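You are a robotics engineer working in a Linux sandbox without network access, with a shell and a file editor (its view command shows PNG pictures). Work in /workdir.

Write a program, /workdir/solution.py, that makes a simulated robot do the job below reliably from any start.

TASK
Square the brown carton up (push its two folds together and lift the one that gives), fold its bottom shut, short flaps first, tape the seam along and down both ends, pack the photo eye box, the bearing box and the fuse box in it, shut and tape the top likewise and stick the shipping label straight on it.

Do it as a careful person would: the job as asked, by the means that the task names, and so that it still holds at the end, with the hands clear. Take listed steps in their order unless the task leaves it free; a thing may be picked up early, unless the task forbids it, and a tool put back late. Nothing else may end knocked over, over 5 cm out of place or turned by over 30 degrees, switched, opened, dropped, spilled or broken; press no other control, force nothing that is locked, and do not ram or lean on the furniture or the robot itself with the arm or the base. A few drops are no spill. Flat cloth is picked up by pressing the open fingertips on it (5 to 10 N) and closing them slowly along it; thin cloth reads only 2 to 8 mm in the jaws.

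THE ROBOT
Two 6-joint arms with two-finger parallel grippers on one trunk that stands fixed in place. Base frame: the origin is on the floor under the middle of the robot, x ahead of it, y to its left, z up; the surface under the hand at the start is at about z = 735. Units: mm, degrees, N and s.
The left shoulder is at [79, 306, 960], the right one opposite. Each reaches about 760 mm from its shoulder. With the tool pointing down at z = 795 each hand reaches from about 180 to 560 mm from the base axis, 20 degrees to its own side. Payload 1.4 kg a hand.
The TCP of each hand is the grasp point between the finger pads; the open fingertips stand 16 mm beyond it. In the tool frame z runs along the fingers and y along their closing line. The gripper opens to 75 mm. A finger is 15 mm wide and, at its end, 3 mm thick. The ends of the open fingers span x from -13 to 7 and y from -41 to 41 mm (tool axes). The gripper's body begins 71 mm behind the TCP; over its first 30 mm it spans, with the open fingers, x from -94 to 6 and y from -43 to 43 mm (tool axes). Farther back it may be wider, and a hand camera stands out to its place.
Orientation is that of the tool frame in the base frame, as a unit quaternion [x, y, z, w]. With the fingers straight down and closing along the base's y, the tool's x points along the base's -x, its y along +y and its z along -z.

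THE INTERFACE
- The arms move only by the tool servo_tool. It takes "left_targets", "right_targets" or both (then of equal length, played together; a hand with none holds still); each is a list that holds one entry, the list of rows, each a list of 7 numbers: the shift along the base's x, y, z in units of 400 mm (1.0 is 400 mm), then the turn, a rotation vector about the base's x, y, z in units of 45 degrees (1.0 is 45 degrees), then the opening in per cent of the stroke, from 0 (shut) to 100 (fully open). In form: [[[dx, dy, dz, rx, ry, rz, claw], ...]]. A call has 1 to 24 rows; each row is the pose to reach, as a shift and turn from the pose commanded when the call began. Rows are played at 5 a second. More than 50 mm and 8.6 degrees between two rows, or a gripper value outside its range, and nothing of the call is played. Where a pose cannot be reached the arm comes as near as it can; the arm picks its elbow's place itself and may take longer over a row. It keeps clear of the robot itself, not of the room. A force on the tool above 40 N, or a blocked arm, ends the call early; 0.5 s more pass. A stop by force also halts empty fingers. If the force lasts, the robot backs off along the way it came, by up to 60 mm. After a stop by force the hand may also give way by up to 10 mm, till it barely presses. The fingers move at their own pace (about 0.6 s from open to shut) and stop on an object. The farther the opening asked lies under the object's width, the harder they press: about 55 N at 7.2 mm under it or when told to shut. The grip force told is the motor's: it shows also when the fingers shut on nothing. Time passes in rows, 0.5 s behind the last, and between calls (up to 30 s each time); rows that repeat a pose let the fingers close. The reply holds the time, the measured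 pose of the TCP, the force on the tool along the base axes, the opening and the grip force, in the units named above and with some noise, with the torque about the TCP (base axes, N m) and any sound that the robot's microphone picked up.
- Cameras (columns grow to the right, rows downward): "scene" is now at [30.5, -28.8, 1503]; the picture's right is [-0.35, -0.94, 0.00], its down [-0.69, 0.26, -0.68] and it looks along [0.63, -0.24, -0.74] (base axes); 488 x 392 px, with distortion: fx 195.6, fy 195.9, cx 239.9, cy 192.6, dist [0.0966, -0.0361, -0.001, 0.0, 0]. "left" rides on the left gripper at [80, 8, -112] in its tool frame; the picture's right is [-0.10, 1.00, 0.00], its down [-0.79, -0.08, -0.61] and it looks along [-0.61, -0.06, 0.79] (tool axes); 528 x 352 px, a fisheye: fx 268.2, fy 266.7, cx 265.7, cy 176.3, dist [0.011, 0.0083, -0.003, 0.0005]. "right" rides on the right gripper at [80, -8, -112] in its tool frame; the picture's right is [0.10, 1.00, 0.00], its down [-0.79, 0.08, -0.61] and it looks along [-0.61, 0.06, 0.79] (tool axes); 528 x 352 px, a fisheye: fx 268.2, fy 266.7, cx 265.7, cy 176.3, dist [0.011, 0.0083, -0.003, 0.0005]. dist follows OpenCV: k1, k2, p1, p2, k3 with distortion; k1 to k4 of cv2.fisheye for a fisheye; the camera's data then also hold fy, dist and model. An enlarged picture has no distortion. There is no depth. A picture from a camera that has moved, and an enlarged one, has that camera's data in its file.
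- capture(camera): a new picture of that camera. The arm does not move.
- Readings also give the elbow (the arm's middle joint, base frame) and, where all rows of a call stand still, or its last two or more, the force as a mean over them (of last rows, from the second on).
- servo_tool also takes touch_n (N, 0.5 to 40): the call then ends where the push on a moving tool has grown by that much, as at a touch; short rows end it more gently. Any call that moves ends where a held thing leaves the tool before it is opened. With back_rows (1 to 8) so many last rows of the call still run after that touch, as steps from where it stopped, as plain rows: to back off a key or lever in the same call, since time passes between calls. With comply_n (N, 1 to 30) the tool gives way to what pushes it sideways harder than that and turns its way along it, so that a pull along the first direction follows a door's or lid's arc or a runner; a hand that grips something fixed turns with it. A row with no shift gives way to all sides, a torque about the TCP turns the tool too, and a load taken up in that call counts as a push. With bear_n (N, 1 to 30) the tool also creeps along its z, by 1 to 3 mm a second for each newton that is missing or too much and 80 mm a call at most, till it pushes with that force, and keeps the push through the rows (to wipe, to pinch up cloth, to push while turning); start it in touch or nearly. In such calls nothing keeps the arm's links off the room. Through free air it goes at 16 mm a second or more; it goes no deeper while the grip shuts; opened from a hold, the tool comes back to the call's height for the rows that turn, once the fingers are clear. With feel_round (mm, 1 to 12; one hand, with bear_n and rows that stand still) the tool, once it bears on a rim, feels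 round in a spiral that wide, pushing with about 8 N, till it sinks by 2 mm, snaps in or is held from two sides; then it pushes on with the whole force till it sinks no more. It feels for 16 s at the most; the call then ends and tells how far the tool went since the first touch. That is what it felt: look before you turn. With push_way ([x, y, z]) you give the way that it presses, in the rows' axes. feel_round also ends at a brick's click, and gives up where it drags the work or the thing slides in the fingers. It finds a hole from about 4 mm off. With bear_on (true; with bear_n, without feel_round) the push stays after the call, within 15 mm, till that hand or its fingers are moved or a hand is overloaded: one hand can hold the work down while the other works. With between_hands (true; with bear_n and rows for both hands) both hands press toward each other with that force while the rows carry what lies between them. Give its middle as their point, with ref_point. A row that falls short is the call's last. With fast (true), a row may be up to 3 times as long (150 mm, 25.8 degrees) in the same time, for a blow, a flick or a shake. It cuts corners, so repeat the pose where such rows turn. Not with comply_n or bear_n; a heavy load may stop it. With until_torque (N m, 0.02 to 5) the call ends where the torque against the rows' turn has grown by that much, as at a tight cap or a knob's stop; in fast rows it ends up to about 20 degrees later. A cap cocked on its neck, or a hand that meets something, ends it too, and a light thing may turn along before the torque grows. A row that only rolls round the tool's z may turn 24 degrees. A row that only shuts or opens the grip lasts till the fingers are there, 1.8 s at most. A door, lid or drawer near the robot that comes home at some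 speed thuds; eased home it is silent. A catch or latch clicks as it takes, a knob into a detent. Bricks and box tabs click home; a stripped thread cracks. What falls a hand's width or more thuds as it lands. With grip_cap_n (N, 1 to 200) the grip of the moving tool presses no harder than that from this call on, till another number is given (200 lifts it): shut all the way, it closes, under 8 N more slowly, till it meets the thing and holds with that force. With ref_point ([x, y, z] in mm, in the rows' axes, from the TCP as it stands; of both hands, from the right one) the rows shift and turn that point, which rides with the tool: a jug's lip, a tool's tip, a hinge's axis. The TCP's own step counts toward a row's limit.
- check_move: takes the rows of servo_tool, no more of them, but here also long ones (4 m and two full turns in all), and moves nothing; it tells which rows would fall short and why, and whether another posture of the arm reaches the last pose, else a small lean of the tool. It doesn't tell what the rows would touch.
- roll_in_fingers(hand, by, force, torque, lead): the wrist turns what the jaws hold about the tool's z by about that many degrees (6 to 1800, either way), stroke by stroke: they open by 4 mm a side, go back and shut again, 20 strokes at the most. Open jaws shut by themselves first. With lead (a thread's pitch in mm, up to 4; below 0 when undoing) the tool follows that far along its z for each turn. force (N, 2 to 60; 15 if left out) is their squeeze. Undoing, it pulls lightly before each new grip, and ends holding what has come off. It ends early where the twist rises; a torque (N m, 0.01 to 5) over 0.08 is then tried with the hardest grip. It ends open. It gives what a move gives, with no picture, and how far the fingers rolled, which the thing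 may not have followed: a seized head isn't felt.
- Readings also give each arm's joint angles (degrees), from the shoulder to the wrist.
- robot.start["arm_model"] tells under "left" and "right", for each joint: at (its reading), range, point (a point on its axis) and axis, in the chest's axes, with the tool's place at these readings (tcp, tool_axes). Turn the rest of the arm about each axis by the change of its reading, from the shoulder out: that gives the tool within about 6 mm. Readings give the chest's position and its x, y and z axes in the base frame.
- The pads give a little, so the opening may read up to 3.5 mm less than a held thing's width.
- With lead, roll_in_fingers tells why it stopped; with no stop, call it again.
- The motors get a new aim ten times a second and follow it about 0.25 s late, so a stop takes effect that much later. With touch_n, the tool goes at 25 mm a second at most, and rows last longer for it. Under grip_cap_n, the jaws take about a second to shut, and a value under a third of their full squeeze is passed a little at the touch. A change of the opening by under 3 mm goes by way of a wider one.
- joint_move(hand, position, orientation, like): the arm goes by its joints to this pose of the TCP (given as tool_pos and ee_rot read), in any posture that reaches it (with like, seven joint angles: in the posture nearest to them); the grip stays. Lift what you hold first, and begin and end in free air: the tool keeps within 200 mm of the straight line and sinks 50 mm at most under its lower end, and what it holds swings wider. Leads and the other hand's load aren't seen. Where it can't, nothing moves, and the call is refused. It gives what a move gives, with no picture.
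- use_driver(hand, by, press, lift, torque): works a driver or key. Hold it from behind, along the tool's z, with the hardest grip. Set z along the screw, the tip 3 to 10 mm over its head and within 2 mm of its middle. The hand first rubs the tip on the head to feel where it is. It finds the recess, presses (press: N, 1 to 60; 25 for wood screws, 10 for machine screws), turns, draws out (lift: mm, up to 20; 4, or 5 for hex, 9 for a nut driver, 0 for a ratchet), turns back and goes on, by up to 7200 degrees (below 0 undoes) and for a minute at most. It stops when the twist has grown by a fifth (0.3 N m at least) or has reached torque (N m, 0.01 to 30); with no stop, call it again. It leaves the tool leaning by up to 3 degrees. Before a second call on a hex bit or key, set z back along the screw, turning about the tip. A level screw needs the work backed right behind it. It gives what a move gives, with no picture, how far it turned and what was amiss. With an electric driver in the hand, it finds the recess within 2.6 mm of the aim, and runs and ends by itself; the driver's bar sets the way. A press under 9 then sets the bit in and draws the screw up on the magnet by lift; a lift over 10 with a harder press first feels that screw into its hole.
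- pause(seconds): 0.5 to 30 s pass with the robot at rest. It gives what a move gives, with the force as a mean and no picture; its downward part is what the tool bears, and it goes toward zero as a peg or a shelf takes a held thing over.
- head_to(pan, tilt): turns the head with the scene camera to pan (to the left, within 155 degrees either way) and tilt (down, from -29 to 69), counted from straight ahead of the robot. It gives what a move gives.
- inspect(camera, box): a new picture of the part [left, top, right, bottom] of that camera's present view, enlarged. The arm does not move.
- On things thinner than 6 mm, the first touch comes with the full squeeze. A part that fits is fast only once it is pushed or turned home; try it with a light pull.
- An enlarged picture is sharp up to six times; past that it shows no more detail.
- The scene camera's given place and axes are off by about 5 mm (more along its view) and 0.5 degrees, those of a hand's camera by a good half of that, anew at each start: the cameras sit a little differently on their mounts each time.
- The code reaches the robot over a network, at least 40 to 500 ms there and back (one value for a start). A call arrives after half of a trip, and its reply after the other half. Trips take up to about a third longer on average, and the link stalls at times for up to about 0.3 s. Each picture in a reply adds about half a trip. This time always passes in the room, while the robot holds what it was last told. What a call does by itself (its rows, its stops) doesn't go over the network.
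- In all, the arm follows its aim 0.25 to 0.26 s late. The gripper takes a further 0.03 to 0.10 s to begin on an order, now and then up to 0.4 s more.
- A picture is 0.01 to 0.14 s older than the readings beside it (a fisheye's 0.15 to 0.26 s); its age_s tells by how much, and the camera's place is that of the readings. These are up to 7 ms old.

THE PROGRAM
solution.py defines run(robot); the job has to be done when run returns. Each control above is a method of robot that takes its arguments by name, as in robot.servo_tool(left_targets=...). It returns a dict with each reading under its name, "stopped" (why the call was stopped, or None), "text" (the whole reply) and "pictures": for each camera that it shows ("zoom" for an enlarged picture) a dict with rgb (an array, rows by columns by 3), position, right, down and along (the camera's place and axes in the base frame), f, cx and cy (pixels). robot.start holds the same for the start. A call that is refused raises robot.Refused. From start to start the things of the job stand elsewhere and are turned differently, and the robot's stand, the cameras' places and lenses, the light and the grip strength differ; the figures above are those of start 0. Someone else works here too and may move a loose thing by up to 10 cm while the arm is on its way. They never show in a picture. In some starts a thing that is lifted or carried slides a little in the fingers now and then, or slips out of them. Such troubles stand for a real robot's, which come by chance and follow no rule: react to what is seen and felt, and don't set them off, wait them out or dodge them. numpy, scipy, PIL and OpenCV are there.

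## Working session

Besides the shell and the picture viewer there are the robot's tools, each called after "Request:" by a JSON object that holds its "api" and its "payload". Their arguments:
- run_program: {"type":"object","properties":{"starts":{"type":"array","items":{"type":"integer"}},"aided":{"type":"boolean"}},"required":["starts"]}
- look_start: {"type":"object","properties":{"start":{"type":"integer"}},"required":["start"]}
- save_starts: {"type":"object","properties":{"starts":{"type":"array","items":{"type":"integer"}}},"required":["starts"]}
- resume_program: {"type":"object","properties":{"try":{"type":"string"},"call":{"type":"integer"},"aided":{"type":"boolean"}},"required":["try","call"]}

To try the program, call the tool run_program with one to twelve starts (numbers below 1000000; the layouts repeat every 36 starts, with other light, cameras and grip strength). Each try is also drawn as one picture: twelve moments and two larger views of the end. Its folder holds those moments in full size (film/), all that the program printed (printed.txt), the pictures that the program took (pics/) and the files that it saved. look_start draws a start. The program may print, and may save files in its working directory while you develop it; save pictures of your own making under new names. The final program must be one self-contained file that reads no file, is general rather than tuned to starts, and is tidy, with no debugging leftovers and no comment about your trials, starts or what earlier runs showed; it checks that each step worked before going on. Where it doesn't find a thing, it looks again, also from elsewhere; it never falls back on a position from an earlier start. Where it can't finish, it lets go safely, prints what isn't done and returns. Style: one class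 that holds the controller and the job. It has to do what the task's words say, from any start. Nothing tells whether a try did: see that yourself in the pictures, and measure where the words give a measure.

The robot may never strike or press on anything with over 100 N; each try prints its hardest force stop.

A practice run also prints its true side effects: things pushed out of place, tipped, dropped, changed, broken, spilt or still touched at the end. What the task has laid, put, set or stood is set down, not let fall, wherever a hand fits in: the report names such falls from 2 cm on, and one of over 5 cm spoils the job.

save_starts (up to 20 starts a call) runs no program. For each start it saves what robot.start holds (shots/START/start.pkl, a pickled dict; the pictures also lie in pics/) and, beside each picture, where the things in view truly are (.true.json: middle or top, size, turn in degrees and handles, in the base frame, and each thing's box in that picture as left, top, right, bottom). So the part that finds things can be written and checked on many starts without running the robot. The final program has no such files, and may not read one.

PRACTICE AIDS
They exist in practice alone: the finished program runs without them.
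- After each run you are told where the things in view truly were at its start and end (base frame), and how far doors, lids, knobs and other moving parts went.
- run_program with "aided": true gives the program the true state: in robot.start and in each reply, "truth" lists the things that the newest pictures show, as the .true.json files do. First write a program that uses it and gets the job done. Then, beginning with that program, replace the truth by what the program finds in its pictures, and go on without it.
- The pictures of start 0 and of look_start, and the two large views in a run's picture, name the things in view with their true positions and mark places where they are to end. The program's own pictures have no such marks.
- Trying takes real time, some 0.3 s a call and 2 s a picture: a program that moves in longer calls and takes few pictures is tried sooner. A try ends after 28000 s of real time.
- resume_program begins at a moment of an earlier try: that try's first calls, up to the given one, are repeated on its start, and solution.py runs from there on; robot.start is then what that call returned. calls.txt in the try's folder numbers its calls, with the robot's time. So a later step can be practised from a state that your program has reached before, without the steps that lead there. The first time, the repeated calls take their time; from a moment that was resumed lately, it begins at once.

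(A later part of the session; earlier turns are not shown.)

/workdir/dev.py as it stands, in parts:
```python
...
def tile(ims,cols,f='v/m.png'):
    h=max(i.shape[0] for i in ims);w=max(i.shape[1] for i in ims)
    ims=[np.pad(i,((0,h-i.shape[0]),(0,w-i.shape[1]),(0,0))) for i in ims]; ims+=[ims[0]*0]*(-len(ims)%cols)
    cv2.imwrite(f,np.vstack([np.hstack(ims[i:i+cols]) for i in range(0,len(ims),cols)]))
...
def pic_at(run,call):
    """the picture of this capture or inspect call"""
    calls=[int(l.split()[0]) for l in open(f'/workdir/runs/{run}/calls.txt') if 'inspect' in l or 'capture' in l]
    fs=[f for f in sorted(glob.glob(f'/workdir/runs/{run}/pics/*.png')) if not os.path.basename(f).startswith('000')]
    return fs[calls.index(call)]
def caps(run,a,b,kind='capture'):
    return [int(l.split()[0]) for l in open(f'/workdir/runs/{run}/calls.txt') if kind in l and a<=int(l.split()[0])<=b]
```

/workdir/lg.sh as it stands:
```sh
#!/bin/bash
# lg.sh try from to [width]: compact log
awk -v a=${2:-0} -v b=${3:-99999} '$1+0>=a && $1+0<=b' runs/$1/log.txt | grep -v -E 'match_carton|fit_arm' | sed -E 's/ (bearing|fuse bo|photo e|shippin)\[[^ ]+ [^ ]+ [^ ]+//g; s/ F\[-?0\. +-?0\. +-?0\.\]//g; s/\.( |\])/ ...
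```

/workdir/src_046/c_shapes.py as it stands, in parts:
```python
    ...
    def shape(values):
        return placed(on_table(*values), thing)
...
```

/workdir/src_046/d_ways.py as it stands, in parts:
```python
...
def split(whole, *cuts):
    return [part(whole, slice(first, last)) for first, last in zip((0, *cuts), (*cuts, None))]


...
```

```bash
cd /workdir && ls -d src_* runs/04[2-5]* | tr '\n' ' '; echo; grep -n -A14 'def taping' src_045/d_ways.py | tail -8; grep -n -A6 'far_edge = ' src_045/d_ways.py; cat > t2.py <<'E'
import re,sys,glob
for f in sorted(glob.glob(f'runs/{sys.argv[1]}_start*/log.txt')):
    out=None; heard=''
    for l in open(f):
        if 'heard' in l: heard+=''.join(w[0] for w in re.findall('rip|snap',l))
        elif 'roll: roller' in l:
            a=[int(float(v)) for v in re.findall(r'roller \[([^\]]*)\]',l)[0].split()]
            e=[str(int(float(v))) for v in re.findall(r' e\[([^\]]*)\]',l)[0].split()]
            if out is None: out=f.split('_start')[1].split('/')[0]+'/'+l.split()[0]
            if a[0]>0: out+=f' [{a[0]}]'+','.join(e)+':'+heard
            heard=''
        elif out and ('let_go' in l or 'tape_cover' in l):
            print(out, l.split('Error: ')[-1].strip()[:24] if 'let_go' in l else ''); out=None; heard=''
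        elif out is None: heard=''  if 'follow' not in l else heard
E
python t2.py 045; python t2.py 042
```

```text
runs/042_start11 runs/042_start12 runs/042_start16 runs/042_start19 runs/042_start25 runs/042_start27 runs/042_start28 runs/042_start3 runs/042_start30 runs/042_start34 runs/042_start4 runs/042_start8 runs/043_start0 runs/043_start1 runs/043_start2 runs/043_start3 runs/043_start4 runs/043_start5 runs/043_start6 runs/043_start7 runs/044_start28 runs/045_start1 runs/045_start11 runs/045_start12 runs/045_start16 runs/045_start19 runs/045_start26 runs/045_start27 runs/045_start28 runs/045_start3 runs/045_start32 runs/045_start34 runs/045_start4 src_039 src_040 src_042 src_045 src_046 
328-    first, last = (-49, -46) if middle == UPRIGHT else (-58, -52)
329-    behind = [(wall + 24, 25, 70, 0, 0), (wall + 14, first, 76, 0, 0)]
330-    far_wall = [(wall, first, 76, -2, 0), *((wall - 3, z, 76, -6, 0) for z in (first, first, -28, -10, -10))]
331-    far_edge = [(wall, -10, 76, -1, 0), (wall, 5, 74, -1, 0), (119, 18, 72, -.5, 0), (104, top + 1, 70, -.5, 0), (88, top, 70, -.5, .7)]
332-    first_part = [(88, top, 70, -.5, 8), (88, top, 70, -.5, 8), (60, top, 70, 0, 9)]
333-    second_part = [(20, top, 65, 0, 9), (-40, top, 55, 0, 9), (-80, top, 47, 0, 8), (-97, top, 45, 0, 7), (-97, top, 45, 0, 7),
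334-                   (-100, top, 45, 0, 1), (-120, 19, 43, 0, 0), (-131, 4, 43, 0, 0)]
335-    near_edge = [(-129, -18, low, 0, .4), *((-wall, -18, low, push, .4) for push in (2, 5.5, 5.5))]
331:    far_edge = [(wall, -10, 76, -1, 0), (wall, 5, 74, -1, 0), (119, 18, 72, -.5, 0), (104, top + 1, 70, -.5, 0), (88, top, 70, -.5, .7)]
332-    first_part = [(88, top, 70, -.5, 8), (88, top, 70, -.5, 8), (60, top, 70, 0, 9)]
333-    second_part = [(20, top, 65, 0, 9), (-40, top, 55, 0, 9), (-80, top, 47, 0, 8), (-97, top, 45, 0, 7), (-97, top, 45, 0, 7),
334-                   (-100, top, 45, 0, 1), (-120, 19, 43, 0, 0), (-131, 4, 43, 0, 0)]
335-    near_edge = [(-129, -18, low, 0, .4), *((-wall, -18, low, push, .4) for push in (2, 5.5, 5.5))]
336-    near_wall = [(-wall, z, low, 5.5, 1) for z in (-33, last)]
337-    cut = [*((-wall, last, handle, 2.5, 1) for handle in (50, 55, 60)), (-wall, last, 64, 3.5, 1), (-wall, last + 6, 70, 3.5, 1)]
1/190 [122]4,-2,6:r [88]-7,0,-6: [60]6,-4,-5:r 
1/365 [122]7,1,0:rr [88]-9,1,-7: [60]1,-3,-9:rr 
11/257 [122]2,0,-3:r [88]-1,0,0: [60]12,-2,2:rr the tape broke off
11/325 [122]4,1,-1: [122]5,-1,0: [122]2,0,2: [122]5,-1,-2: [122]-5,1,-3: [122]4,-1,0: the tape does not stick
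11/383 [122]4,1,3:r [88]-7,1,-7: [60]7,-5,-6:r 
12/192 [122]1,-1,-2:r [88]-8,1,-4: [60]7,-2,-4:rr 
12/405 [123]5,3,3:rr [88]-10,1,-7: [60]2,-2,-6:r 
16/260 [122]7,-2,3:r [88]-8,0,-5: [60]7,-2,-4:rr 
16/487 [122]8,1,2:rsrr [88]-9,2,-5: [60]5,-4,-5:r 
19/216 [125]-2,-2,-4:r [88]-8,0,-5: [60]7,-4,-5:srr [149]-3,2,6:r the tape does not run
19/260 [122]-61,6,-3: [122]1,-3,0: [122]-78,11,-2: [122]-3,0,-2: stopped in row 9 (right 
28/169 [122]0,-2,1:r [88]-4,0,-2: [60]6,-3,-2:rr 
28/378 [122]7,3,5:rr [88]-6,1,-3: [60]3,-1,-5:rr 
3/203 [122]5,-1,-2:r [88]-6,0,-6: [60]7,-2,-4:rr 
3/437 [122]8,1,-2:rr [88]-9,2,-5: [60]3,-1,-5:rr 
32/246 [124]-2,-2,-2:r [88]-8,1,-3:r [60]7,-3,-2:r 
32/429 [122]4,2,-3:rr [88]-8,2,-7: [60]5,-3,-6:rr 
34/263 [122]1,-2,-1:r [88]-6,2,-2:r [60]7,-3,-2:rr a pose was out of reach
34/352 [122]1,-3,1:r [88]-7,1,-3: [60]6,-5,-3:rr 
34/630 [122]4,2,0:rr [88]-9,1,-6: [60]5,-3,-6:rr 
4/239 [122]1,-2,-5:r [88]-8,0,-5: [60]8,-3,-3:rr 
4/492 [122]5,2,-5:rr [88]-11,1,-5: [60]3,-2,-6:rr 
12/179 [125]-2,0,1:r [65]9,-5,-3:rr 
16/235 [125]3,0,3:r [65]4,-5,-4:rr 
16/398 [125]5,3,6:rr [65]3,-2,-5:rr 
19/208 [125]-3,0,3: the tape does not run
19/258 [126]-3,0,1:r [65]6,-5,-6:rr 
19/538 [126]-1,3,-1:rsrr [65]4,-4,-8:rr 
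25/187 [127]-1,-4,1:r [65]10,-4,-3:rr 
25/348 [124]5,2,-1:rsrr [65]8,-4,-4:rr 
27/204 [126]2,1,0:r [65]0,-7,-10:rr 
28/166 [128]-4,2,1:r [65]51,-42,-31:r the tape does not run
28/216 [125]-4,0,3:r [65]51,-39,-32: the tape does not run
3/172 [126]1,-1,2:r [65]12,-5,-1:rr 
3/353 [125]7,3,2: the tape does not run
3/402 [125]5,3,-3: the tape does not run
30/173 [125]0,-1,1:r [65]9,-6,-5:rr 
30/369 [125]2,3,0:rr [65]8,-8,-7:rr 
34/207 [126]-3,-1,1:r [65]52,-46,-37:rs the tape does not run
8/188 [126]-2,0,1:r [65]8,-4,-4:rr 
8/341 [125]-1,3,-1:rr [65]3,-3,-7:rr 
```

```bash
cd /workdir && for s in 3 45 59; do echo == $s; grep -E '====|let_go|STOP|REACH|HIGH' runs/046_start$s/log.txt | cut -c1-150 | tail -n +7; done
```

```text
== 3
 139  254   21 STOP servo_tool stopped in row 7 (left hand): the held thing left the tool; the commanded pose is now the  [20, 38, 0, 75, 15, 62, -26]
 141  255   21 let_go RuntimeError: stopped in row 7 (left hand): the held thing left the tool; the commanded pose is now the measured one
 153  271   22 let_go RuntimeError: the right hand has no way there
 188  408   42 ==== 4 stand it bottom up
 199  444   44 ==== 5 fold the short flaps of the bottom
 206  464   45 STOP servo_tool stopped in row 15 (left hand): the held thing left the tool; the commanded pose is now the [32, 29, 0, 92, 42, 78, 29] 
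 213  483   45 ==== 6 fold the long flaps and tape the seam of the bottom
 278  653   59 let_go RuntimeError: the tape does not run
 291  687   60 ==== 6 fold the long flaps and tape the seam of the bottom
 307  737   64 let_go RuntimeError: the hand did not get round the tape gun
 312  752   64 ==== 6 fold the long flaps and tape the seam of the bottom
 337  833   73 let_go RuntimeError: the hand did not get round the tape gun
 342  848   73 ==== 6 fold the long flaps and tape the seam of the bottom
 381  959   82 HIGH tape gun q [-42.3  58.5  62.8  46.8  17.6 -56.8] lag [ 0.2  1.1 -0.1  1.7 -0.9  0.5] local [ -33.5 -577.    35.1   -1.6  -24.6    
 394  991   83 let_go RuntimeError: the hand did not get round the tape gun
== 45
 158  389   38 STOP servo_tool stopped in row 17 (left hand): the held thing left the tool; the commanded pose is now the [32, 32, 0, 88, 46, 80, 24] 
 166  410   38 ==== 6 fold the long flaps and tape the seam of the bottom
 191  495   45 let_go RuntimeError: the hand did not get round the tape gun
 195  510   45 ==== 6 fold the long flaps and tape the seam of the bottom
 249  650   50 ==== 7 lay it on end
 260  688   53 ==== 8 set it upright
 270  723   54 ==== 9 pack the photo eye box
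 302  805   69 ==== 10 pack the bearing box
 320  845   70 ==== 11 pack the fuse box
 337  886   71 ==== 12 fold the short flaps of the top
 357  957   75 ==== 13 fold the long flaps and tape the seam of the top
 390 1065   82 let_go RuntimeError: the hand did not get round the tape gun
 394 1080   82 ==== 13 fold the long flaps and tape the seam of the top
 410 1133   85 let_go RuntimeError: the hand did not get round the tape gun
 414 1148   85 ==== 13 fold the long flaps and tape the seam of the top
 466 1284   88 ==== 14 put the tape gun back
 466 1284   88 ==== 15 lay the label on
 487 1346   90 ==== 16 press the label on
== 59
 174  385   39 STOP servo_tool stopped in row 19 (right hand): the held thing left the tool; the commanded pose is now th [30, 9, 0, 120, 35, 76, 25] 
 181  404   40 ==== 6 fold the long flaps and tape the seam of the bottom
 250  579   50 ==== 7 lay it on end
 261  612   53 ==== 8 set it upright
 272  644   55 ==== 9 pack the photo eye box
 281  655   56 let_go RuntimeError: the hand did not get round the photo eye box
 285  666   56 ==== 9 pack the photo eye box
 307  705   57 ==== 10 pack the bearing box
 327  738   57 HIGH bearing box q [-37.7  57.6  68.3  47.4 -26.7 -45.3] lag [-0.2  1.1  0.7  1.3 -1.2 -0.3] local [-25.1 -39.   40.2 -19.9  14.9  -3.6
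 331  751   57 ==== 11 pack the fuse box
 360  820   66 HIGH fuse box q [-52.2  46.   91.6  22.1  13.4 105. ] lag [ 0.2  2.7  0.6 -1.1 -1.6 -0.2] local [  41.6  -34.8   44.1   29.9  -21.3 -17
 363  829   66 ==== 12 fold the short flaps of the top
 387  904   70 ==== 13 fold the long flaps and tape the seam of the top
 524 1284   96 ==== 14 put the tape gun back
 524 1284   96 ==== 15 lay the label on
 544 1339   99 ==== 16 press the label on
```

```bash
cd /workdir && ./lg.sh 046_start3 292 395 150 | grep -E 'gun|r \[|let_go|HIGH' | grep -v ' | ' | head -50; echo; ./lg.sh 046_start45 166 200 150 | grep -E 'gun|confirm|r \[|let_go' | grep -v ' | '; ./lg.sh 046_start45 380 440 150 | grep -E 'gun|confirm|r \[|let_go' | grep -v ' | '; ./lg.sh 046_start59 272 296 150
```

```text
 294 690 60 refind: tape gun [469.6 -601.6 13.4] true ([469.0, -610.0, 764.0], 13.0, 0)
 294 690 60 gun grip [-35.7 -18 -16.3] tilt 27 cost 0.1
 294 690 60 gun grip [-37.3 -18 -16.9] tilt 21 cost 0.1
 302 727 64 r [418 -153 994] e[0 -0 -2] w0
 302 727 64 gun grip [-37.3 -18 -16.9] tilt 21 cost 0.1
 304 733 64 r [438 -628 847] e[1 1 2] w52
 307 737 64 r [436 -629 747] e[2 -1 10] w52
 307 737 64 let_go RuntimeError: the hand did not get round the tape gun
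 309 742 64 r [438 -629 817] e[-2 2 -5] w64
 315 755 65 refind: tape gun [469.7 -601.4 13.4] true ([470.0, -610.0, 764.0], 13.0, 0)
 315 755 65 gun grip [-37.3 -18 -16.9] tilt 21 cost 0.1
 315 755 65 gun grip [-37.3 -18 -16.9] tilt 21 cost 0.1
 332 824 73 r [427 -181 994] e[-1 0 -2] w0
 332 824 73 gun grip [-37.3 -18 -16.9] tilt 21 cost 0.1
 334 829 73 r [438 -628 847] e[1 1 3] w52
 337 833 73 r [436 -628 747] e[2 -0 9] w52
 337 833 73 let_go RuntimeError: the hand did not get round the tape gun
 339 838 73 r [437 -629 816] e[-1 1 -6] w64
 345 852 73 refind: tape gun [470.1 -601.5 13.4] true ([470.0, -610.0, 764.0], 13.0, 0)
 345 852 73 gun grip [-37.3 -18 -16.9] tilt 21 cost 0.1
 345 852 73 gun grip [-37.3 -18 -16.9] tilt 21 cost 0.1
 361 916 82 r [415 -139 994] e[-1 1 -2] w0
 361 916 82 gun grip [-37.3 -18 -16.9] tilt 21 cost 0.1
 363 922 82 r [438 -628 847] e[2 -0 1] w52
 366 926 82 r [436 -629 747] e[1 -1 8] w52
 367 928 82 r [436 -629 747] e[2 -1 5] w22
 369 931 82 r [436 -629 847] e[1 -1 -3] w22
 372 943 82 r [528 -28 1035] e[2 -1 7] w22
 374 944 82 gun_slide: 12
 377 955 82 r [436 -629 847] e[2 -1 4] w22
 378 956 82 r [436 -629 847] e[2 -1 4] w22
 379 959 82 r [436 -629 747] e[15 -10 23] F[0 0 -2] w22
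 381 959 82 HIGH tape gun q [-42.3 58.5 62.8 46.8 17.6 -56.8] lag [0.2 1.1 -0.1 1.7 -0.9 0.5] local [-33.5 -577 35.1 -1.6 -24.6 6.2] Bw=93 bbf=90 brow
 383 966 82 r [429 -630 747] e[16 -9 22] F[0 0 -2] w22
 385 973 82 r [443 -627 747] e[14 -10 23] F[0 0 -2] w22
 386 974 82 r [443 -627 747] e[4 -4 6] w52
 387 976 82 r [443 -627 847] e[-1 2 -4] w52
 389 981 82 refind: tape gun [488.5 -612.7 12.6] true ([483.0, -620.0, 777.0], 13.0, 6)
 389 981 82 gun grip [-37.3 -18 -16.9] tilt 21 cost 2.0
 391 987 83 r [456 -640 847] e[-1 1 2] w52
 394 991 83 r [455 -641 747] e[3 -2 12] w52
 394 991 83 let_go RuntimeError: the hand did not get round the tape gun

 169 414 38 refind: tape gun [415.2 -577.1 5.8] true ([421.0, -587.0, 764.0], 6.0, 0)
 169 414 38 gun grip [-37.3 -18 -16.9] tilt 21 cost 0.0
 169 414 38 gun grip [-37.3 -18 -16.9] tilt 21 cost 0.0
 172 430 42 r [336 -47 953] e[0 0 1] w30
 173 433 42 r [336 -47 953] e[0 -0 1] w3
 174 438 42 r [420 -26 953] e[4 -3 2] F[1 -0 0] w3
 175 440 42 r [420 -26 953] e[0 -1 1] w30
 176 442 42 r [420 -26 1013] e[0 -1 1] w30
 186 485 45 r [433 -181 994] e[-1 -1 -2] w0
 186 485 45 gun grip [-37.3 -18 -16.9] tilt 21 cost 0.0
 188 490 45 r [380 -599 847] e[1 1 3] w52
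 190 492 45 confirm: [-2.8 -4.5 0.1]
 191 495 45 r [379 -601 747] e[1 -1 10] w52
 191 495 45 let_go RuntimeError: the hand did not get round the tape gun
 193 500 45 r [380 -602 816] e[-2 1 -4] w64
 198 513 45 refind: tape gun [415.6 -577.1 5.7] true ([421.0, -587.0, 764.0], 6.0, 0)
 198 513 45 gun grip [-37.3 -18 -16.9] tilt 21 cost 0.0
 198 513 45 gun grip [-37.3 -18 -16.9] tilt 21 cost 0.0
 385 1053 82 r [415 -128 923] e[-1 -0 -3] w0
 385 1053 82 gun grip [-37.3 -18 -16.9] tilt 21 cost 0.0
 387 1060 82 r [382 -598 847] e[-0 -0 2] w52
 389 1062 82 confirm: [-3.1 -4.9 0.1]
 390 1065 82 r [380 -601 747] e[2 -1 9] w52
 390 1065 82 let_go RuntimeError: the hand did not get round the tape gun
 392 1071 82 r [382 -602 816] e[-1 1 -3] w64
 397 1084 82 refind: tape gun [417.5 -577 5.5] true ([423.0, -587.0, 764.0], 5.0, 0)
 397 1084 82 gun grip [-37.3 -18 -16.9] tilt 21 cost 0.0
 397 1084 82 gun grip [-37.3 -18 -16.9] tilt 21 cost 0.0
 405 1121 85 r [415 -128 923] e[-1 -0 -2] w0
 405 1121 85 gun grip [-37.3 -18 -16.9] tilt 21 cost 0.0
 407 1128 85 r [382 -598 847] e[1 0 3] w52
 409 1130 85 confirm: [-2.9 -5.3 0.1]
 410 1133 85 r [381 -601 747] e[1 -1 9] w52
 410 1133 85 let_go RuntimeError: the hand did not get round the tape gun
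 412 1139 85 r [382 -602 816] e[-1 0 -4] w64
 417 1152 85 refind: tape gun [417.9 -577.1 5.4] true ([424.0, -587.0, 764.0], 5.0, 0)
 417 1152 85 gun grip [-37.3 -18 -16.9] tilt 21 cost 0.0
 417 1152 85 gun grip [-37.3 -18 -16.9] tilt 21 cost 0.0
 424 1186 87 r [415 -128 923] e[-1 -1 -4] w0
 424 1186 87 gun grip [-37.3 -18 -16.9] tilt 21 cost 0.0
 426 1193 87 r [382 -599 847] e[1 0 2] w52
 428 1194 87 confirm: [-2.9 -4.5 0 ]
 429 1198 87 r [381 -601 747] e[-1 -1 6] w52
 430 1200 87 r [381 -601 747] e[-1 0 4] w22
 432 1204 87 r [381 -601 847] e[-1 1 -2] w22
 435 1216 87 r [512 -2 973] e[-0 0 5] w22
 437 1217 87 gun_slide: 0
 438 1219 87 r [512 -2 973] e[-0 0 6] w22
 440 1222 87 roll: roller [122 -0 95] e[3 2 -0] turn [0 -1 1] Bw=92 bbf=90 brown c[376, 12, 787]y16t90 btf=90 fbf=90 ftf=89 lbf=90 ltf=92 lw=88 rtf=92
 272 644 55 measure: 0 [382.3 -23.7 10.7] brown c[371, 48, 787]y11t90
 272 644 55 ==== 9 pack the photo eye box
 273 644 55 measure: 0 [382.4 -23.8 10.7] brown c[371, 48, 787]y11t90
 274 644 55 refind: fuse box [262.6 346.8 36.5] true ([268.0, 340.0, 748.0], -144.0, 0)
 275 644 55 refind: bearing box [285 234.1 70.6] true ([290.0, 229.0, 750.0], 70.0, 0)
 276 644 55 refind: photo eye box [572.1 304.5 111.4] true ([578.0, 298.0, 754.0], -69.0, 0)
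 278 652 56 l [566 319 837] e[1 -0 -2] w70
 280 653 56 confirm: [0.9 -2.3 -0.2]
 281 655 56 l [567 320 757] e[3 -1 15] w70
 281 655 56 let_go RuntimeError: the hand did not get round the photo eye box
 282 657 56 l [570 319 832] e[-3 -0 -6] w75
 283 659 56 r [293 -517 1047] e[-1 2 1] w60
 285 666 56 ==== 9 pack the photo eye box
 286 666 56 measure: 0 [382.1 -23.7 10.8] brown c[371, 48, 787]y11t90
 287 666 56 refind: fuse box [262.4 346.7 36.5] true ([268.0, 340.0, 748.0], -144.0, 0)
 288 666 56 refind: bearing box [284.9 234.1 70.6] true ([290.0, 229.0, 750.0], 70.0, 0)
 289 666 56 refind: photo eye box [511.9 348.6 110.1] true ([518.0, 342.0, 754.0], -70.0, 0)
 292 676 56 l [517 334 837] e[-1 1 2] w70
 294 677 56 confirm: [-1.2 -1.9 0 ]
 295 679 56 l [518 333 757] e[1 1 3] w70
 296 682 56 l [518 333 757] e[1 -0 -0] w48
```

```bash
cd /workdir && cat > p1.py <<'E'
from dev import *
run='046_start3'
ims=[]
for c in caps(run,365,392,'inspect')+caps(run,365,393,'capture'):
    im=cv2.imread(pic_at(run,c)); im=cv2.resize(im,(520,int(520*im.shape[0]/im.shape[1]))); cv2.putText(im,str(c),(5,20),0,.7,(0,0,255),2); ims.append(im)
tile(ims[:9],3)
E
python p1.py
```

```text
(no output)
```

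View /workdir/v/m.png

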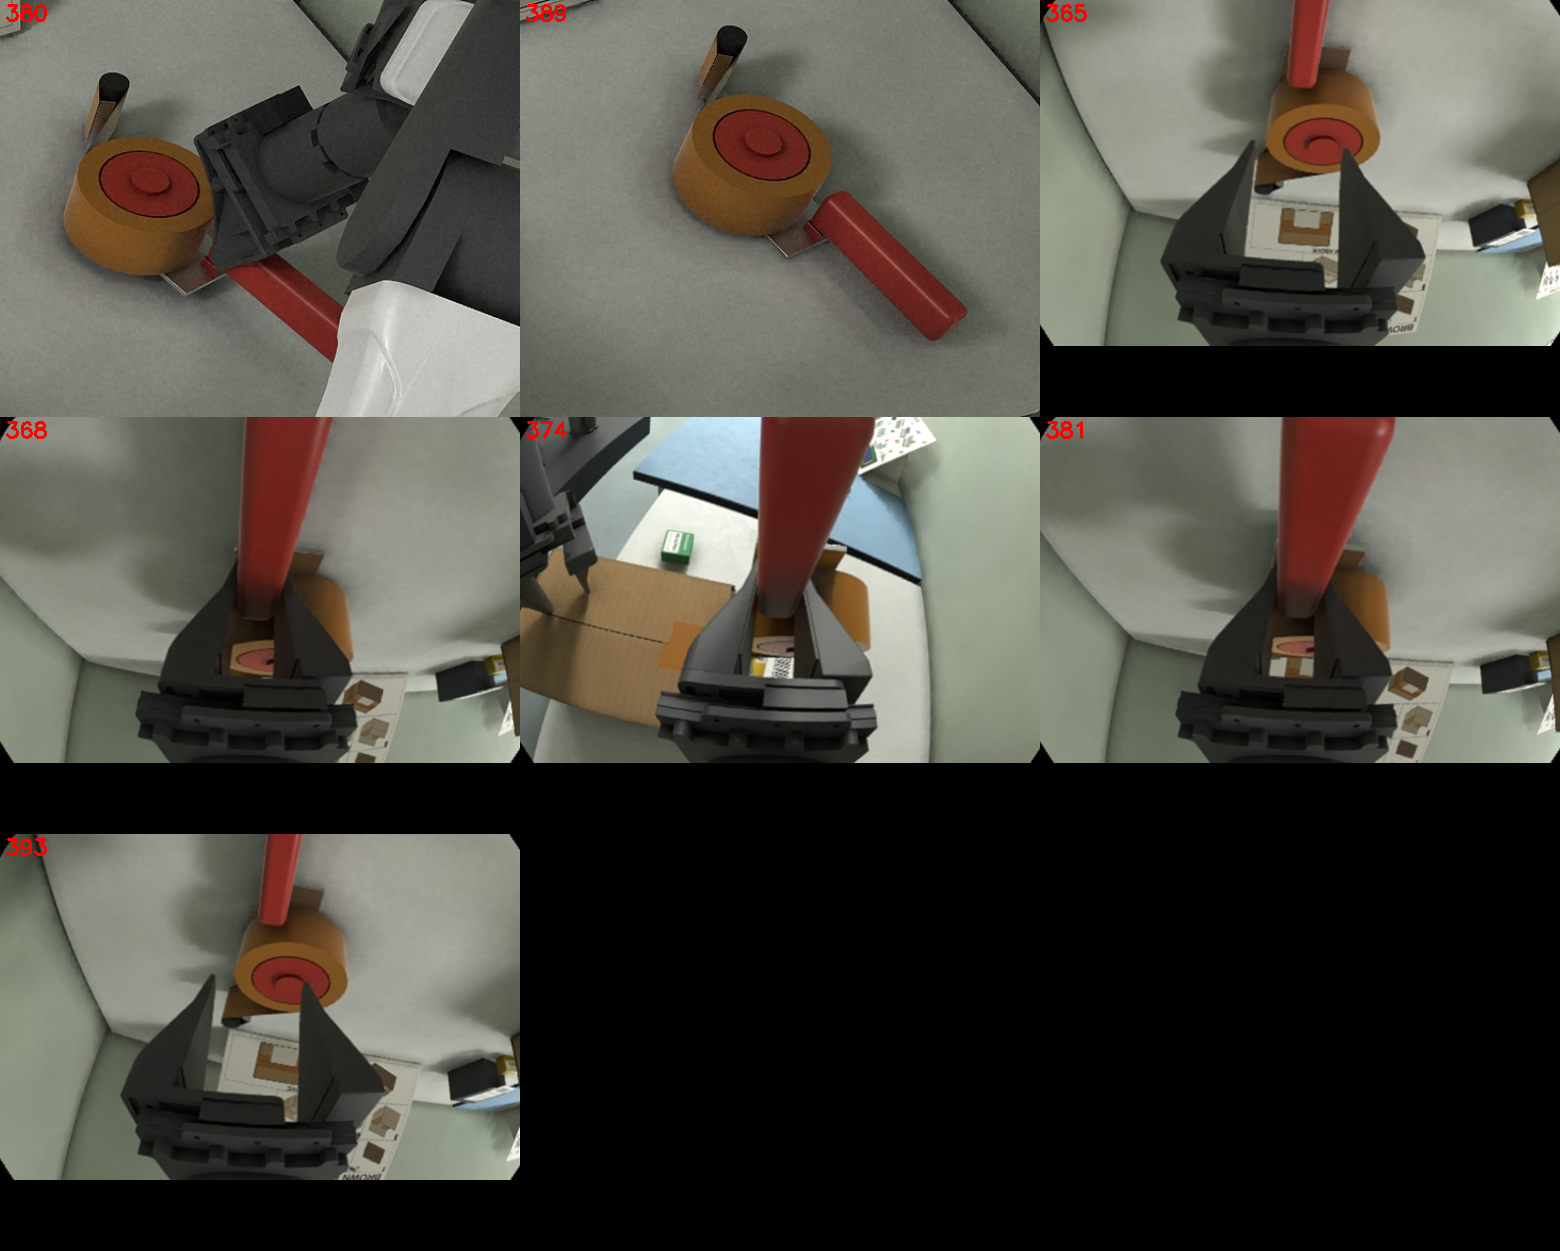

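```bash
cd /workdir && tail -5 runs/046_start3/log.txt | cut -c1-400; ls runs/046_start3/ runs/046_start3/film; cat runs/046_start3/printed.txt | cut -c1-300; grep -h 'refind: tape gun' runs/046_start*/log.txt | grep -v ', 0)$' | cut -c1-140
```

```text
 394  991   83 let_go RuntimeError: the hand did not get round the tape gun
 395  994   83 follow: l [350. -59. 980.] e[ 0.  1. -2.] F[0. 0. 0.] w53
 396  997   83 follow: r [ 457. -644.  819.] e[-2.  0. -6.] F[0. 0. 0.] w64
 400 1005   83 final Bw=93 bbf=90 bearing[382, 153, 750]y-78t0 brown c[392, -3, 861]y-171t90 fuse bo[581, -19, 755]y102t90 photo e[590, 255, 754]y-13t0 rbf=93 shippin[638, -34, 810]y-92t0[([489.0, -621.0, 764.0], 12.0)]
 402 1012   83 end
runs/046_start3/:
calls.txt
film
film.png
log.txt
pics
printed.txt
solution.py
state_0.pkl
state_104.pkl
state_12.pkl
state_188.pkl
state_199.pkl
state_213.pkl
state_291.pkl
state_312.pkl
state_342.pkl
state_72.pkl
state_86.pkl

runs/046_start3/film:
00_0s.png
01_39s.png
02_77s.png
03_110s.png
04_167s.png
05_240s.png
06_330s.png
07_476s.png
08_653s.png
09_767s.png
10_912s.png
11_1012s.png
Stopped: the hand did not get round the tape gun. Not done: fold the long flaps and tape the seam of the bottom; lay it on end; set it upright; pack the photo eye box; pack the bearing box; pack the fuse box; fold the short flaps of the top; fold the long flaps and tape the seam of the top; put the 
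 455 1155   87 refind: tape gun [ 481.6 -620.8   24.9] true ([488.0, -606.0, 773.0], 25.0, 4)
 211  558   40 refind: tape gun [ 413.9 -668.3   15.7] true ([604.0, -181.0, 1006.0], -2.0, 91)
 233  609   41 refind: tape gun [ 413.4 -669.5   15.4] true ([604.0, -185.0, 1007.0], -2.0, 91)
 255  660   41 refind: tape gun [ 413.  -668.2   15.3] true ([605.0, -182.0, 1002.0], -3.0, 90)
 294  771   45 refind: tape gun [ 409.1 -669.6   14.5] true ([607.0, -201.0, 1008.0], -5.0, 91)
 316  820   46 refind: tape gun [ 409.5 -671.7   15.1] true ([609.0, -198.0, 1000.0], -5.0, 91)
 338  872   46 refind: tape gun [ 409.6 -671.8   15.1] true ([608.0, -198.0, 1007.0], -4.0, 91)
 260  692   70 refind: tape gun [ 407.3 -648.1   -2.6] true ([609.0, -182.0, 1003.0], -1.0, 91)
 324  852   78 refind: tape gun [ 413.4 -652.1   -3.3] true ([608.0, -179.0, 1004.0], 3.0, 92)
 352  918   79 refind: tape gun [ 423.1 -662.2   -2.6] true ([419.0, -668.0, 772.0], -4.0, 3)
 374  971   79 refind: tape gun [ 420.8 -663.    -3.5] true ([607.0, -178.0, 1010.0], 0.0, 91)
 423 1110   88 refind: tape gun [ 426.5 -667.2   -4.6] true ([605.0, -176.0, 1003.0], 10.0, 93)
 446 1163   89 refind: tape gun [ 430.9 -667.4   -6.8] true ([605.0, -175.0, 1005.0], 11.0, 94)
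 468 1215   89 refind: tape gun [ 429.5 -667.9   -7.2] true ([605.0, -180.0, 1006.0], -1.0, 91)
 752 1912  141 refind: tape gun [ 433.6 -672.2   -8.7] true ([625.0, -167.0, 949.0], 3.0, 91)
 896 2236  148 refind: tape gun [ 455.6 -696.2  -10.2] true ([624.0, -167.0, 943.0], 3.0, 91)
 389  981   82 refind: tape gun [ 488.5 -612.7   12.6] true ([483.0, -620.0, 777.0], 13.0, 6)
 622 1464  106 refind: tape gun [ 604.3 -617.4   -4.1] true ([606.0, -613.0, 772.0], -6.0, 3)
```

```bash
cd /workdir && grep -H HIGH runs/046_start*/log.txt | grep -v 'tape gun' | sed -E 's/runs.046_//; s/ +/ /g' | cut -c1-420; cat > p1.py <<'E'
from dev import *
import subprocess
ims=[]
for l in subprocess.getoutput("grep -H HIGH runs/046_start*/log.txt | grep -v 'tape gun'").split('\n'):
    run=l.split('/')[1]; n=int(l.split(':')[1].split()[0])
    seat=caps(run,0,n-2)[-1]
    for c in (seat,n,n-1):
        im=cv2.imread(pic_at(run,c)); im=cv2.resize(im,(400,int(400*im.shape[0]/im.shape[1])))[:267]; cv2.putText(im,run[9:]+' '+str(c),(5,20),0,.7,(0,0,255),2); ims.append(im)
tile(ims,3)
E
python p1.py
```

```text
start11/log.txt: 353 864 75 HIGH bearing box q [-46.6 58.1 66.1 48.4 -23.8 -41.5] lag [-0.2 1.8 0.6 1.5 -0.9 -0.1] local [-23.8 -40.5 45.7 -20.4 14.5 -3.6] Bw=90 bbf=90 bearing[322, -100, 781]y-91t20 brown c[349, 17, 787]y-1t90 btf=0 fbf=90 ftf=1 fuse bo[579, 200, 748]y-82t0 lbf=90 ltf=1 lw=90 photo e[349, -31, 761]y-2t0 rbf=90 rw=90 shippin[564, 47, 810]y-98t0
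start34/log.txt: 407 933 79 HIGH bearing box q [ 6.7 60. 59.5 67.2 -11.4 13.3] lag [ 0.2 2. 1.5 2.4 -0.4 -0.2] local [ -5.3 -27.6 44.6 -16.6 6.1 -3.1] Bw=92 bbf=90 bearing[472, -277, 782]y87t18 brown c[494, -329, 788]y-179t90 btf=0 fbf=90 ftf=1 fuse bo[663, 236, 748]y-10t0 lbf=90 lw=88 photo e[489, -220, 762]y0t0 rbf=90 rtf=1 rw=88 shippin[745, -81, 810]y-57t0
start34/log.txt: 484 1079 90 HIGH fuse box q [ 5.8 41.1 95.4 14.2 -10.7 1. ] lag [0.1 2.6 0.7 0.5 0.5 0.4] local [ 59.5 -31.1 43.1 -12.9 -27. 2.5] Bw=92 bbf=90 bearing[477, -278, 756]y91t4 brown c[494, -330, 787]y-179t90 btf=0 fbf=90 ftf=1 fuse bo[543, -286, 764]y4t21 lbf=90 ltf=-7 lw=88 photo e[489, -213, 761]y-2t0 rbf=90 rw=88 shippin[745, -81, 810]y-57t0
start41/log.txt: 253 609 51 HIGH photo eye box q [-54. 54.3 69.3 62.3 10.5 109.3] lag [0.3 1.5 0.5 0.8 0.1 0.1] local [ 9.3 18.9 45.7 -10.5 -15.9 178.5] Bw=92 bbf=90 bearing[426, 177, 750]y114t0 brown c[366, 28, 790]y16t91 btf=0 fbf=90 ftf=1 fuse bo[335, 261, 748]y106t0 lbf=92 lw=88 photo e[384, -26, 777]y16t10 rbf=90 rtf=0 rw=88 shippin[576, 67, 810]y-94t0
start59/log.txt: 327 738 57 HIGH bearing box q [-37.7 57.6 68.3 47.4 -26.7 -45.3] lag [-0.2 1.1 0.7 1.3 -1.2 -0.3] local [-25.1 -39. 40.2 -19.9 14.9 -3.6] Bw=92 bbf=90 bearing[370, -70, 777]y99t20 brown c[373, 48, 787]y10t90 btf=0 fbf=90 ftf=1 fuse bo[268, 340, 748]y-144t0 lbf=90 ltf=1 lw=88 photo e[383, 5, 761]y10t0 rbf=90 rw=88 shippin[557, 125, 810]y-91t0
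start59/log.txt: 360 820 66 HIGH fuse box q [-52.2 46. 91.6 22.1 13.4 105. ] lag [ 0.2 2.7 0.6 -1.1 -1.6 -0.2] local [ 41.6 -34.8 44.1 29.9 -21.3 -174.1] Bw=92 bbf=90 bearing[388, -75, 757]y113t8 brown c[361, 37, 787]y23t90 btf=0 fbf=90 ftf=1 fuse bo[442, -48, 787]y23t14 lbf=90 lw=88 photo e[380, -2, 761]y23t0 rbf=90 rtf=-1 rw=88 shippin[557, 125, 810]y-91t0
```

View /workdir/v/m.png

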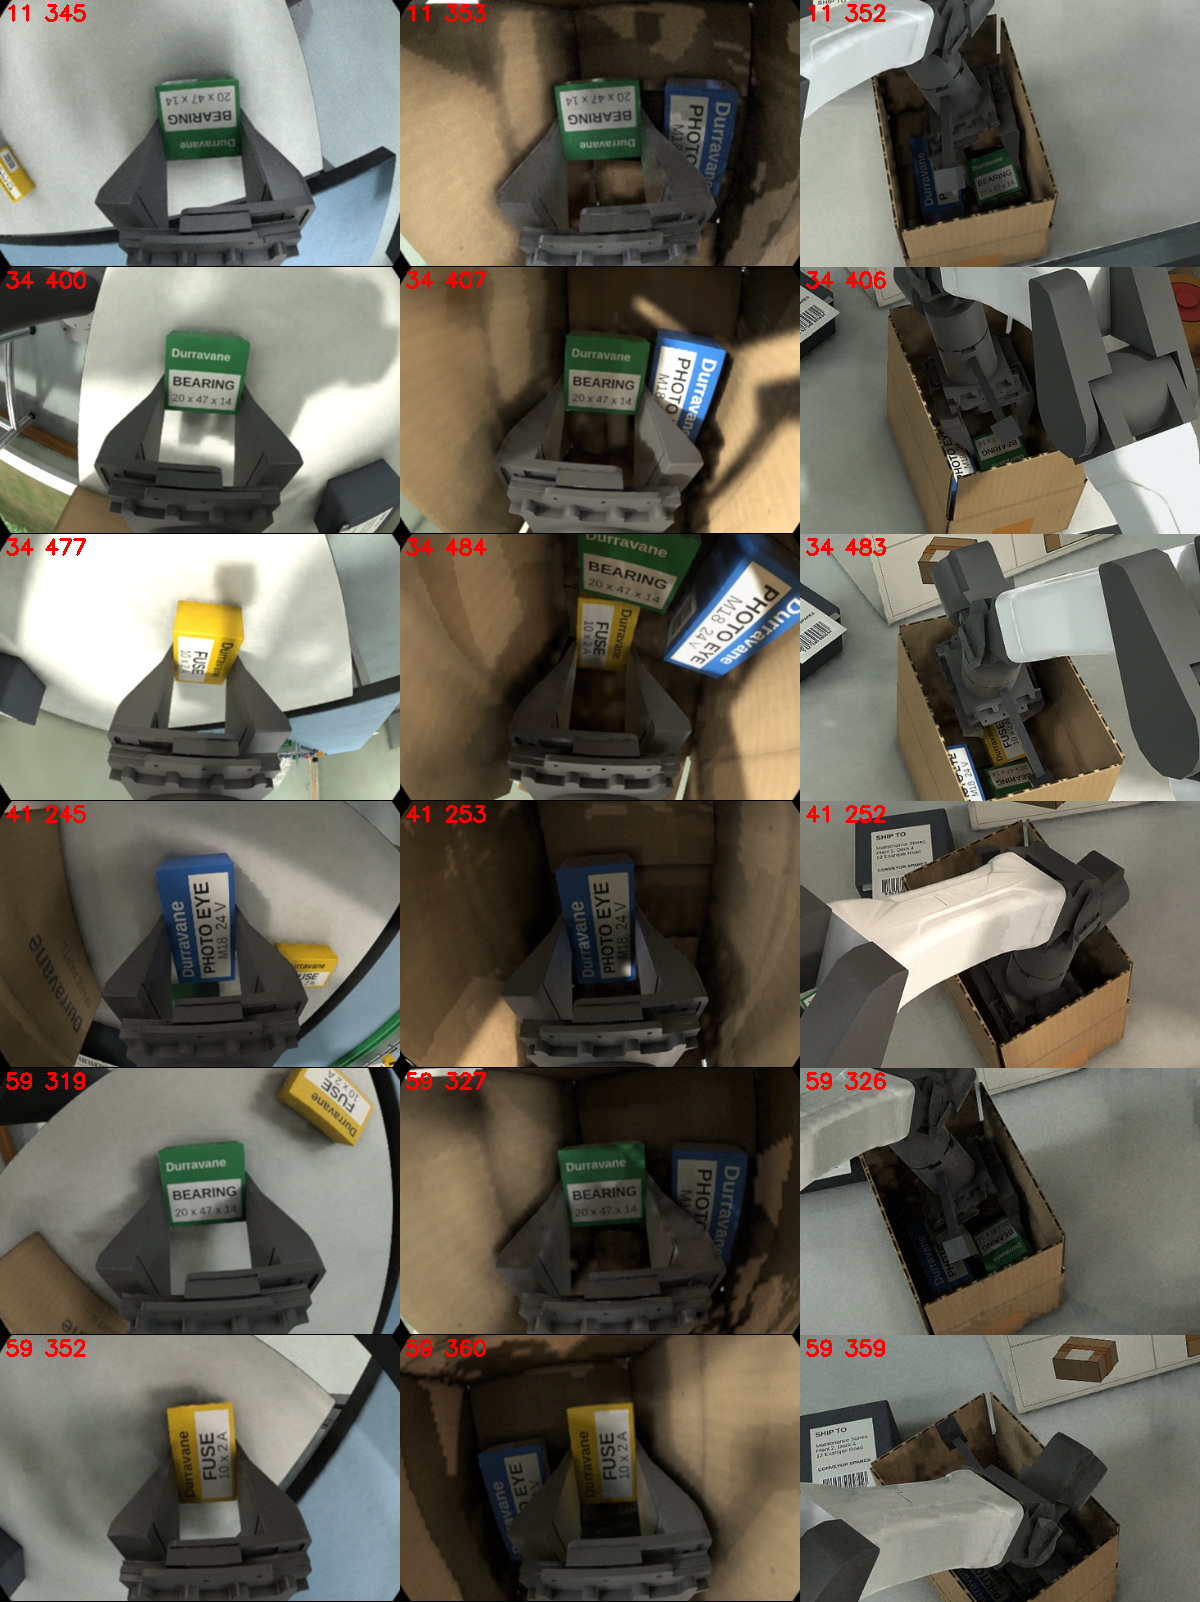

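```bash
cd /workdir && ./lg.sh 046_start36 244 262 330 | grep -E 'REACH|let_go|roll|l \['; echo; ./lg.sh 046_start36 543 680 170 | grep -v -E 'gun grip|confirm|heard|roll' | cut -c1-170 | tail -62
```

```text
 244 549 53 r [472 -71 1109] e[-1 -0 2] F[-0 -0 -1] w22 | l [364 -98 915] e[-3 5 4] F[0 0 -15] w41
 245 549 53 roll: roller [96 -0 194] e[-5 2 1] turn [1 1 0] Bw=92 bbf=90 brown c[427, -174, 861]y5t90 btf=-2 fbf=90 ftf=2 lbf=94 lw=88
 246 552 53 r [434 -74 1109] e[-0 -1 -0] F[-0 -0 -9] w22 | l [364 -98 915] e[-3 5 4] F[0 0 -15] w41
 247 552 53 roll: roller [58 -0 194] e[-1 -1 -0] turn [-0 0 0] Bw=92 bbf=90 brown c[427, -174, 861]y5t90 btf=-2 fbf=90 ftf=2 lbf=94 lw=88
 248 553 53 REACH left hand out of reach, approached as far as the arm can: row 4 (row 4: the arm would meet the other arm; short by 14.0 mm and 2.0 degrees) right_tool_pos: [435.5, -86.9, 1116.5] right_ee_rot: [0.437, 0.692, 0.503, -0.277] right_ft_force: [2.7, -0.2, 4.8] rig[53, 33, 0, 75, 41, 95, 5] [6, 19, 0, 86, 50, 22, 88]
 249 554 53 let_go RuntimeError: a pose was out of reach
 250 556 53 l [361 -90 978] e[-2 1 -2] w53

 543 1255 102 r [413 -608 747] e[-1 -0 5] F[0 0 -2] w22
 544 1257 102 r [413 -608 747] e[0 -1 4] w52
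 545 1258 102 r [413 -608 847] e[-2 2 -4] w52
 546 1262 102 ==== 13 fold the long flaps and tape the seam of the top
 547 1262 102 measure: 4 [403.8 -56.3 16.2] brown c[446, -131, 787]y-164t90 ftf=90 rtf=94 rw=87
 549 1264 102 refind: tape gun [445.5 -581.7 11 ] true ([469.0, -583.0, 764.0], 11.0, 0)
 552 1276 105 l [379 29 895] e[-1 2 1] w0 | r [428 -141 895] e[1 -0 -2] w0
 553 1282 105 l [398 -35 846] e[-9 15 -5] F[0 -0 -8] w0 | r [410 -77 846] e[-4 -5 -5] F[-0 0 -8] w0
 553 1282 105 let_go RuntimeError: the long flaps do not shut
 554 1284 105 l [389 -20 901] e[-2 0 -4] w12
 555 1287 105 r [406 -82 901] e[-3 1 -1] w12
 558 1298 105 ==== 13 fold the long flaps and tape the seam of the top
 559 1298 105 measure: 4 [403.8 -56.3 16.1] brown c[446, -131, 787]y-164t90 ftf=90 rtf=94 rw=87
 561 1301 105 refind: tape gun [445.4 -581.7 11 ] true ([469.0, -583.0, 764.0], 11.0, 0)
 564 1313 107 l [379 29 895] e[-1 2 1] w0 | r [428 -141 895] e[-0 -1 -2] w0
 565 1318 107 l [398 -35 846] e[-1 11 -5] F[0 -0 -8] w0 | r [410 -77 846] e[-11 -9 -4] F[-0 0 -8] w0
 568 1335 107 l [361 -69 844] e[-16 20 1] F[0 0 -15] w41
 569 1337 107 r [425 -131 923] e[-3 0 -4] w0
 571 1343 107 r [413 -608 847] e[-0 2 2] w52
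 574 1346 107 r [412 -609 747] e[-0 1 1] w52
 575 1348 107 r [412 -609 747] e[-0 2 3] w22
 577 1352 107 r [412 -609 847] e[-1 1 -4] w22
 577 1352 107 plan right cost 9.8 option 0
 580 1361 108 r [522 -5 973] e[-1 0 5] w22
 582 1362 108 gun_slide: 2
 583 1364 108 r [522 -5 973] e[-1 0 5] w22
 583 1364 108 trim: [0 0 0] left [-0.9 1.2 5.3]
 584 1367 108 r [505 -9 1012] e[-1 2 2] F[-6 -2 0] w22 | l [361 -69 844] e[-14 23 1] F[5 1 -15] w41
 586 1370 108 r [462 -22 1037] e[-1 2 1] F[-0 -0 -1] w22 | l [361 -69 844] e[-16 20 2] F[0 0 -15] w41
 588 1372 108 r [425 -32 1037] e[-1 2 -1] F[-0 -0 -9] w22 | l [361 -69 844] e[-16 20 1] F[0 0 -15] w41
 590 1376 108 r [513 -7 1045] e[-2 -2 3] w22 | l [361 -69 844] e[-16 20 2] F[0 0 -15] w41
 591 1376 108 let_go RuntimeError: the tape does not run
 592 1379 108 l [344 -49 905] e[1 2 -4] w52
 593 1380 108 r [512 -9 1050] e[0 -1 0] w22
 597 1394 108 r [412 -609 847] e[-2 1 3] w22
 598 1395 108 r [412 -609 847] e[-2 1 3] w22
 598 1395 108 trim: [0 0 0] left [-2 0.9 2.5]
 599 1399 108 r [412 -609 747] e[-3 -0 5] F[0 0 -2] w22
 600 1400 108 r [412 -609 747] e[-1 -1 4] w52
 601 1402 108 r [412 -609 847] e[-2 -1 -4] w52
 602 1405 108 ==== 13 fold the long flaps and tape the seam of the top
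 603 1405 108 measure: 4 [403.7 -57.4 16.4] brown c[446, -132, 787]y-163t90 ftf=90 rtf=94 rw=88
 605 1408 108 refind: tape gun [445.4 -586 10.3] true ([469.0, -588.0, 764.0], 10.0, 0)
 605 1408 110 haul [403.7 -57.4 16.4] -> [386.2 -28 19.9]
 605 1408 110 squeeze half 78 [403.7 -57.4 16.4] -> [386.2 -28 19.9]
 608 1419 110 l [376 35 789] e[-2 1 2] w48 | r [431 -150 789] e[2 -1 2] w48
 609 1422 110 l [381 19 789] e[-2 4 -0] F[2 -7 0] w48 | r [426 -134 789] e[-1 -1 -5] F[-2 7 0] w48
 610 1426 110 l [359 47 789] e[1 -1 0] F[2 -7 0] w48 | r [413 -103 789] e[1 -6 -5] F[-2 7 0] w48
 611 1429 110 l [343 93 859] e[-1 -1 -4] w48 | r [430 -149 859] e[-2 2 -3] w48
 614 1436 110 measure: 0 [389.1 -33.5 19.5] brown c[435, -107, 787]y-160t90
 617 1449 112 l [360 50 895] e[-0 1 0] w0 | r [419 -117 895] e[-1 0 -1] w0
 618 1455 112 l [382 -13 846] e[-18 13 -3] F[0 -0 -8] w0 | r [396 -54 846] e[-11 -10 -4] F[-0 0 -8] w0
 618 1455 112 let_go RuntimeError: the long flaps do not shut
 619 1457 112 l [364 0 903] e[-1 2 -3] w12
 620 1460 112 r [385 -64 902] e[-2 1 -2] w12
 626 1475 112 final brown c[435, -107, 787]y-160t90 -588.0, 764.0], 10.0)]
 628 1481 112 end
```

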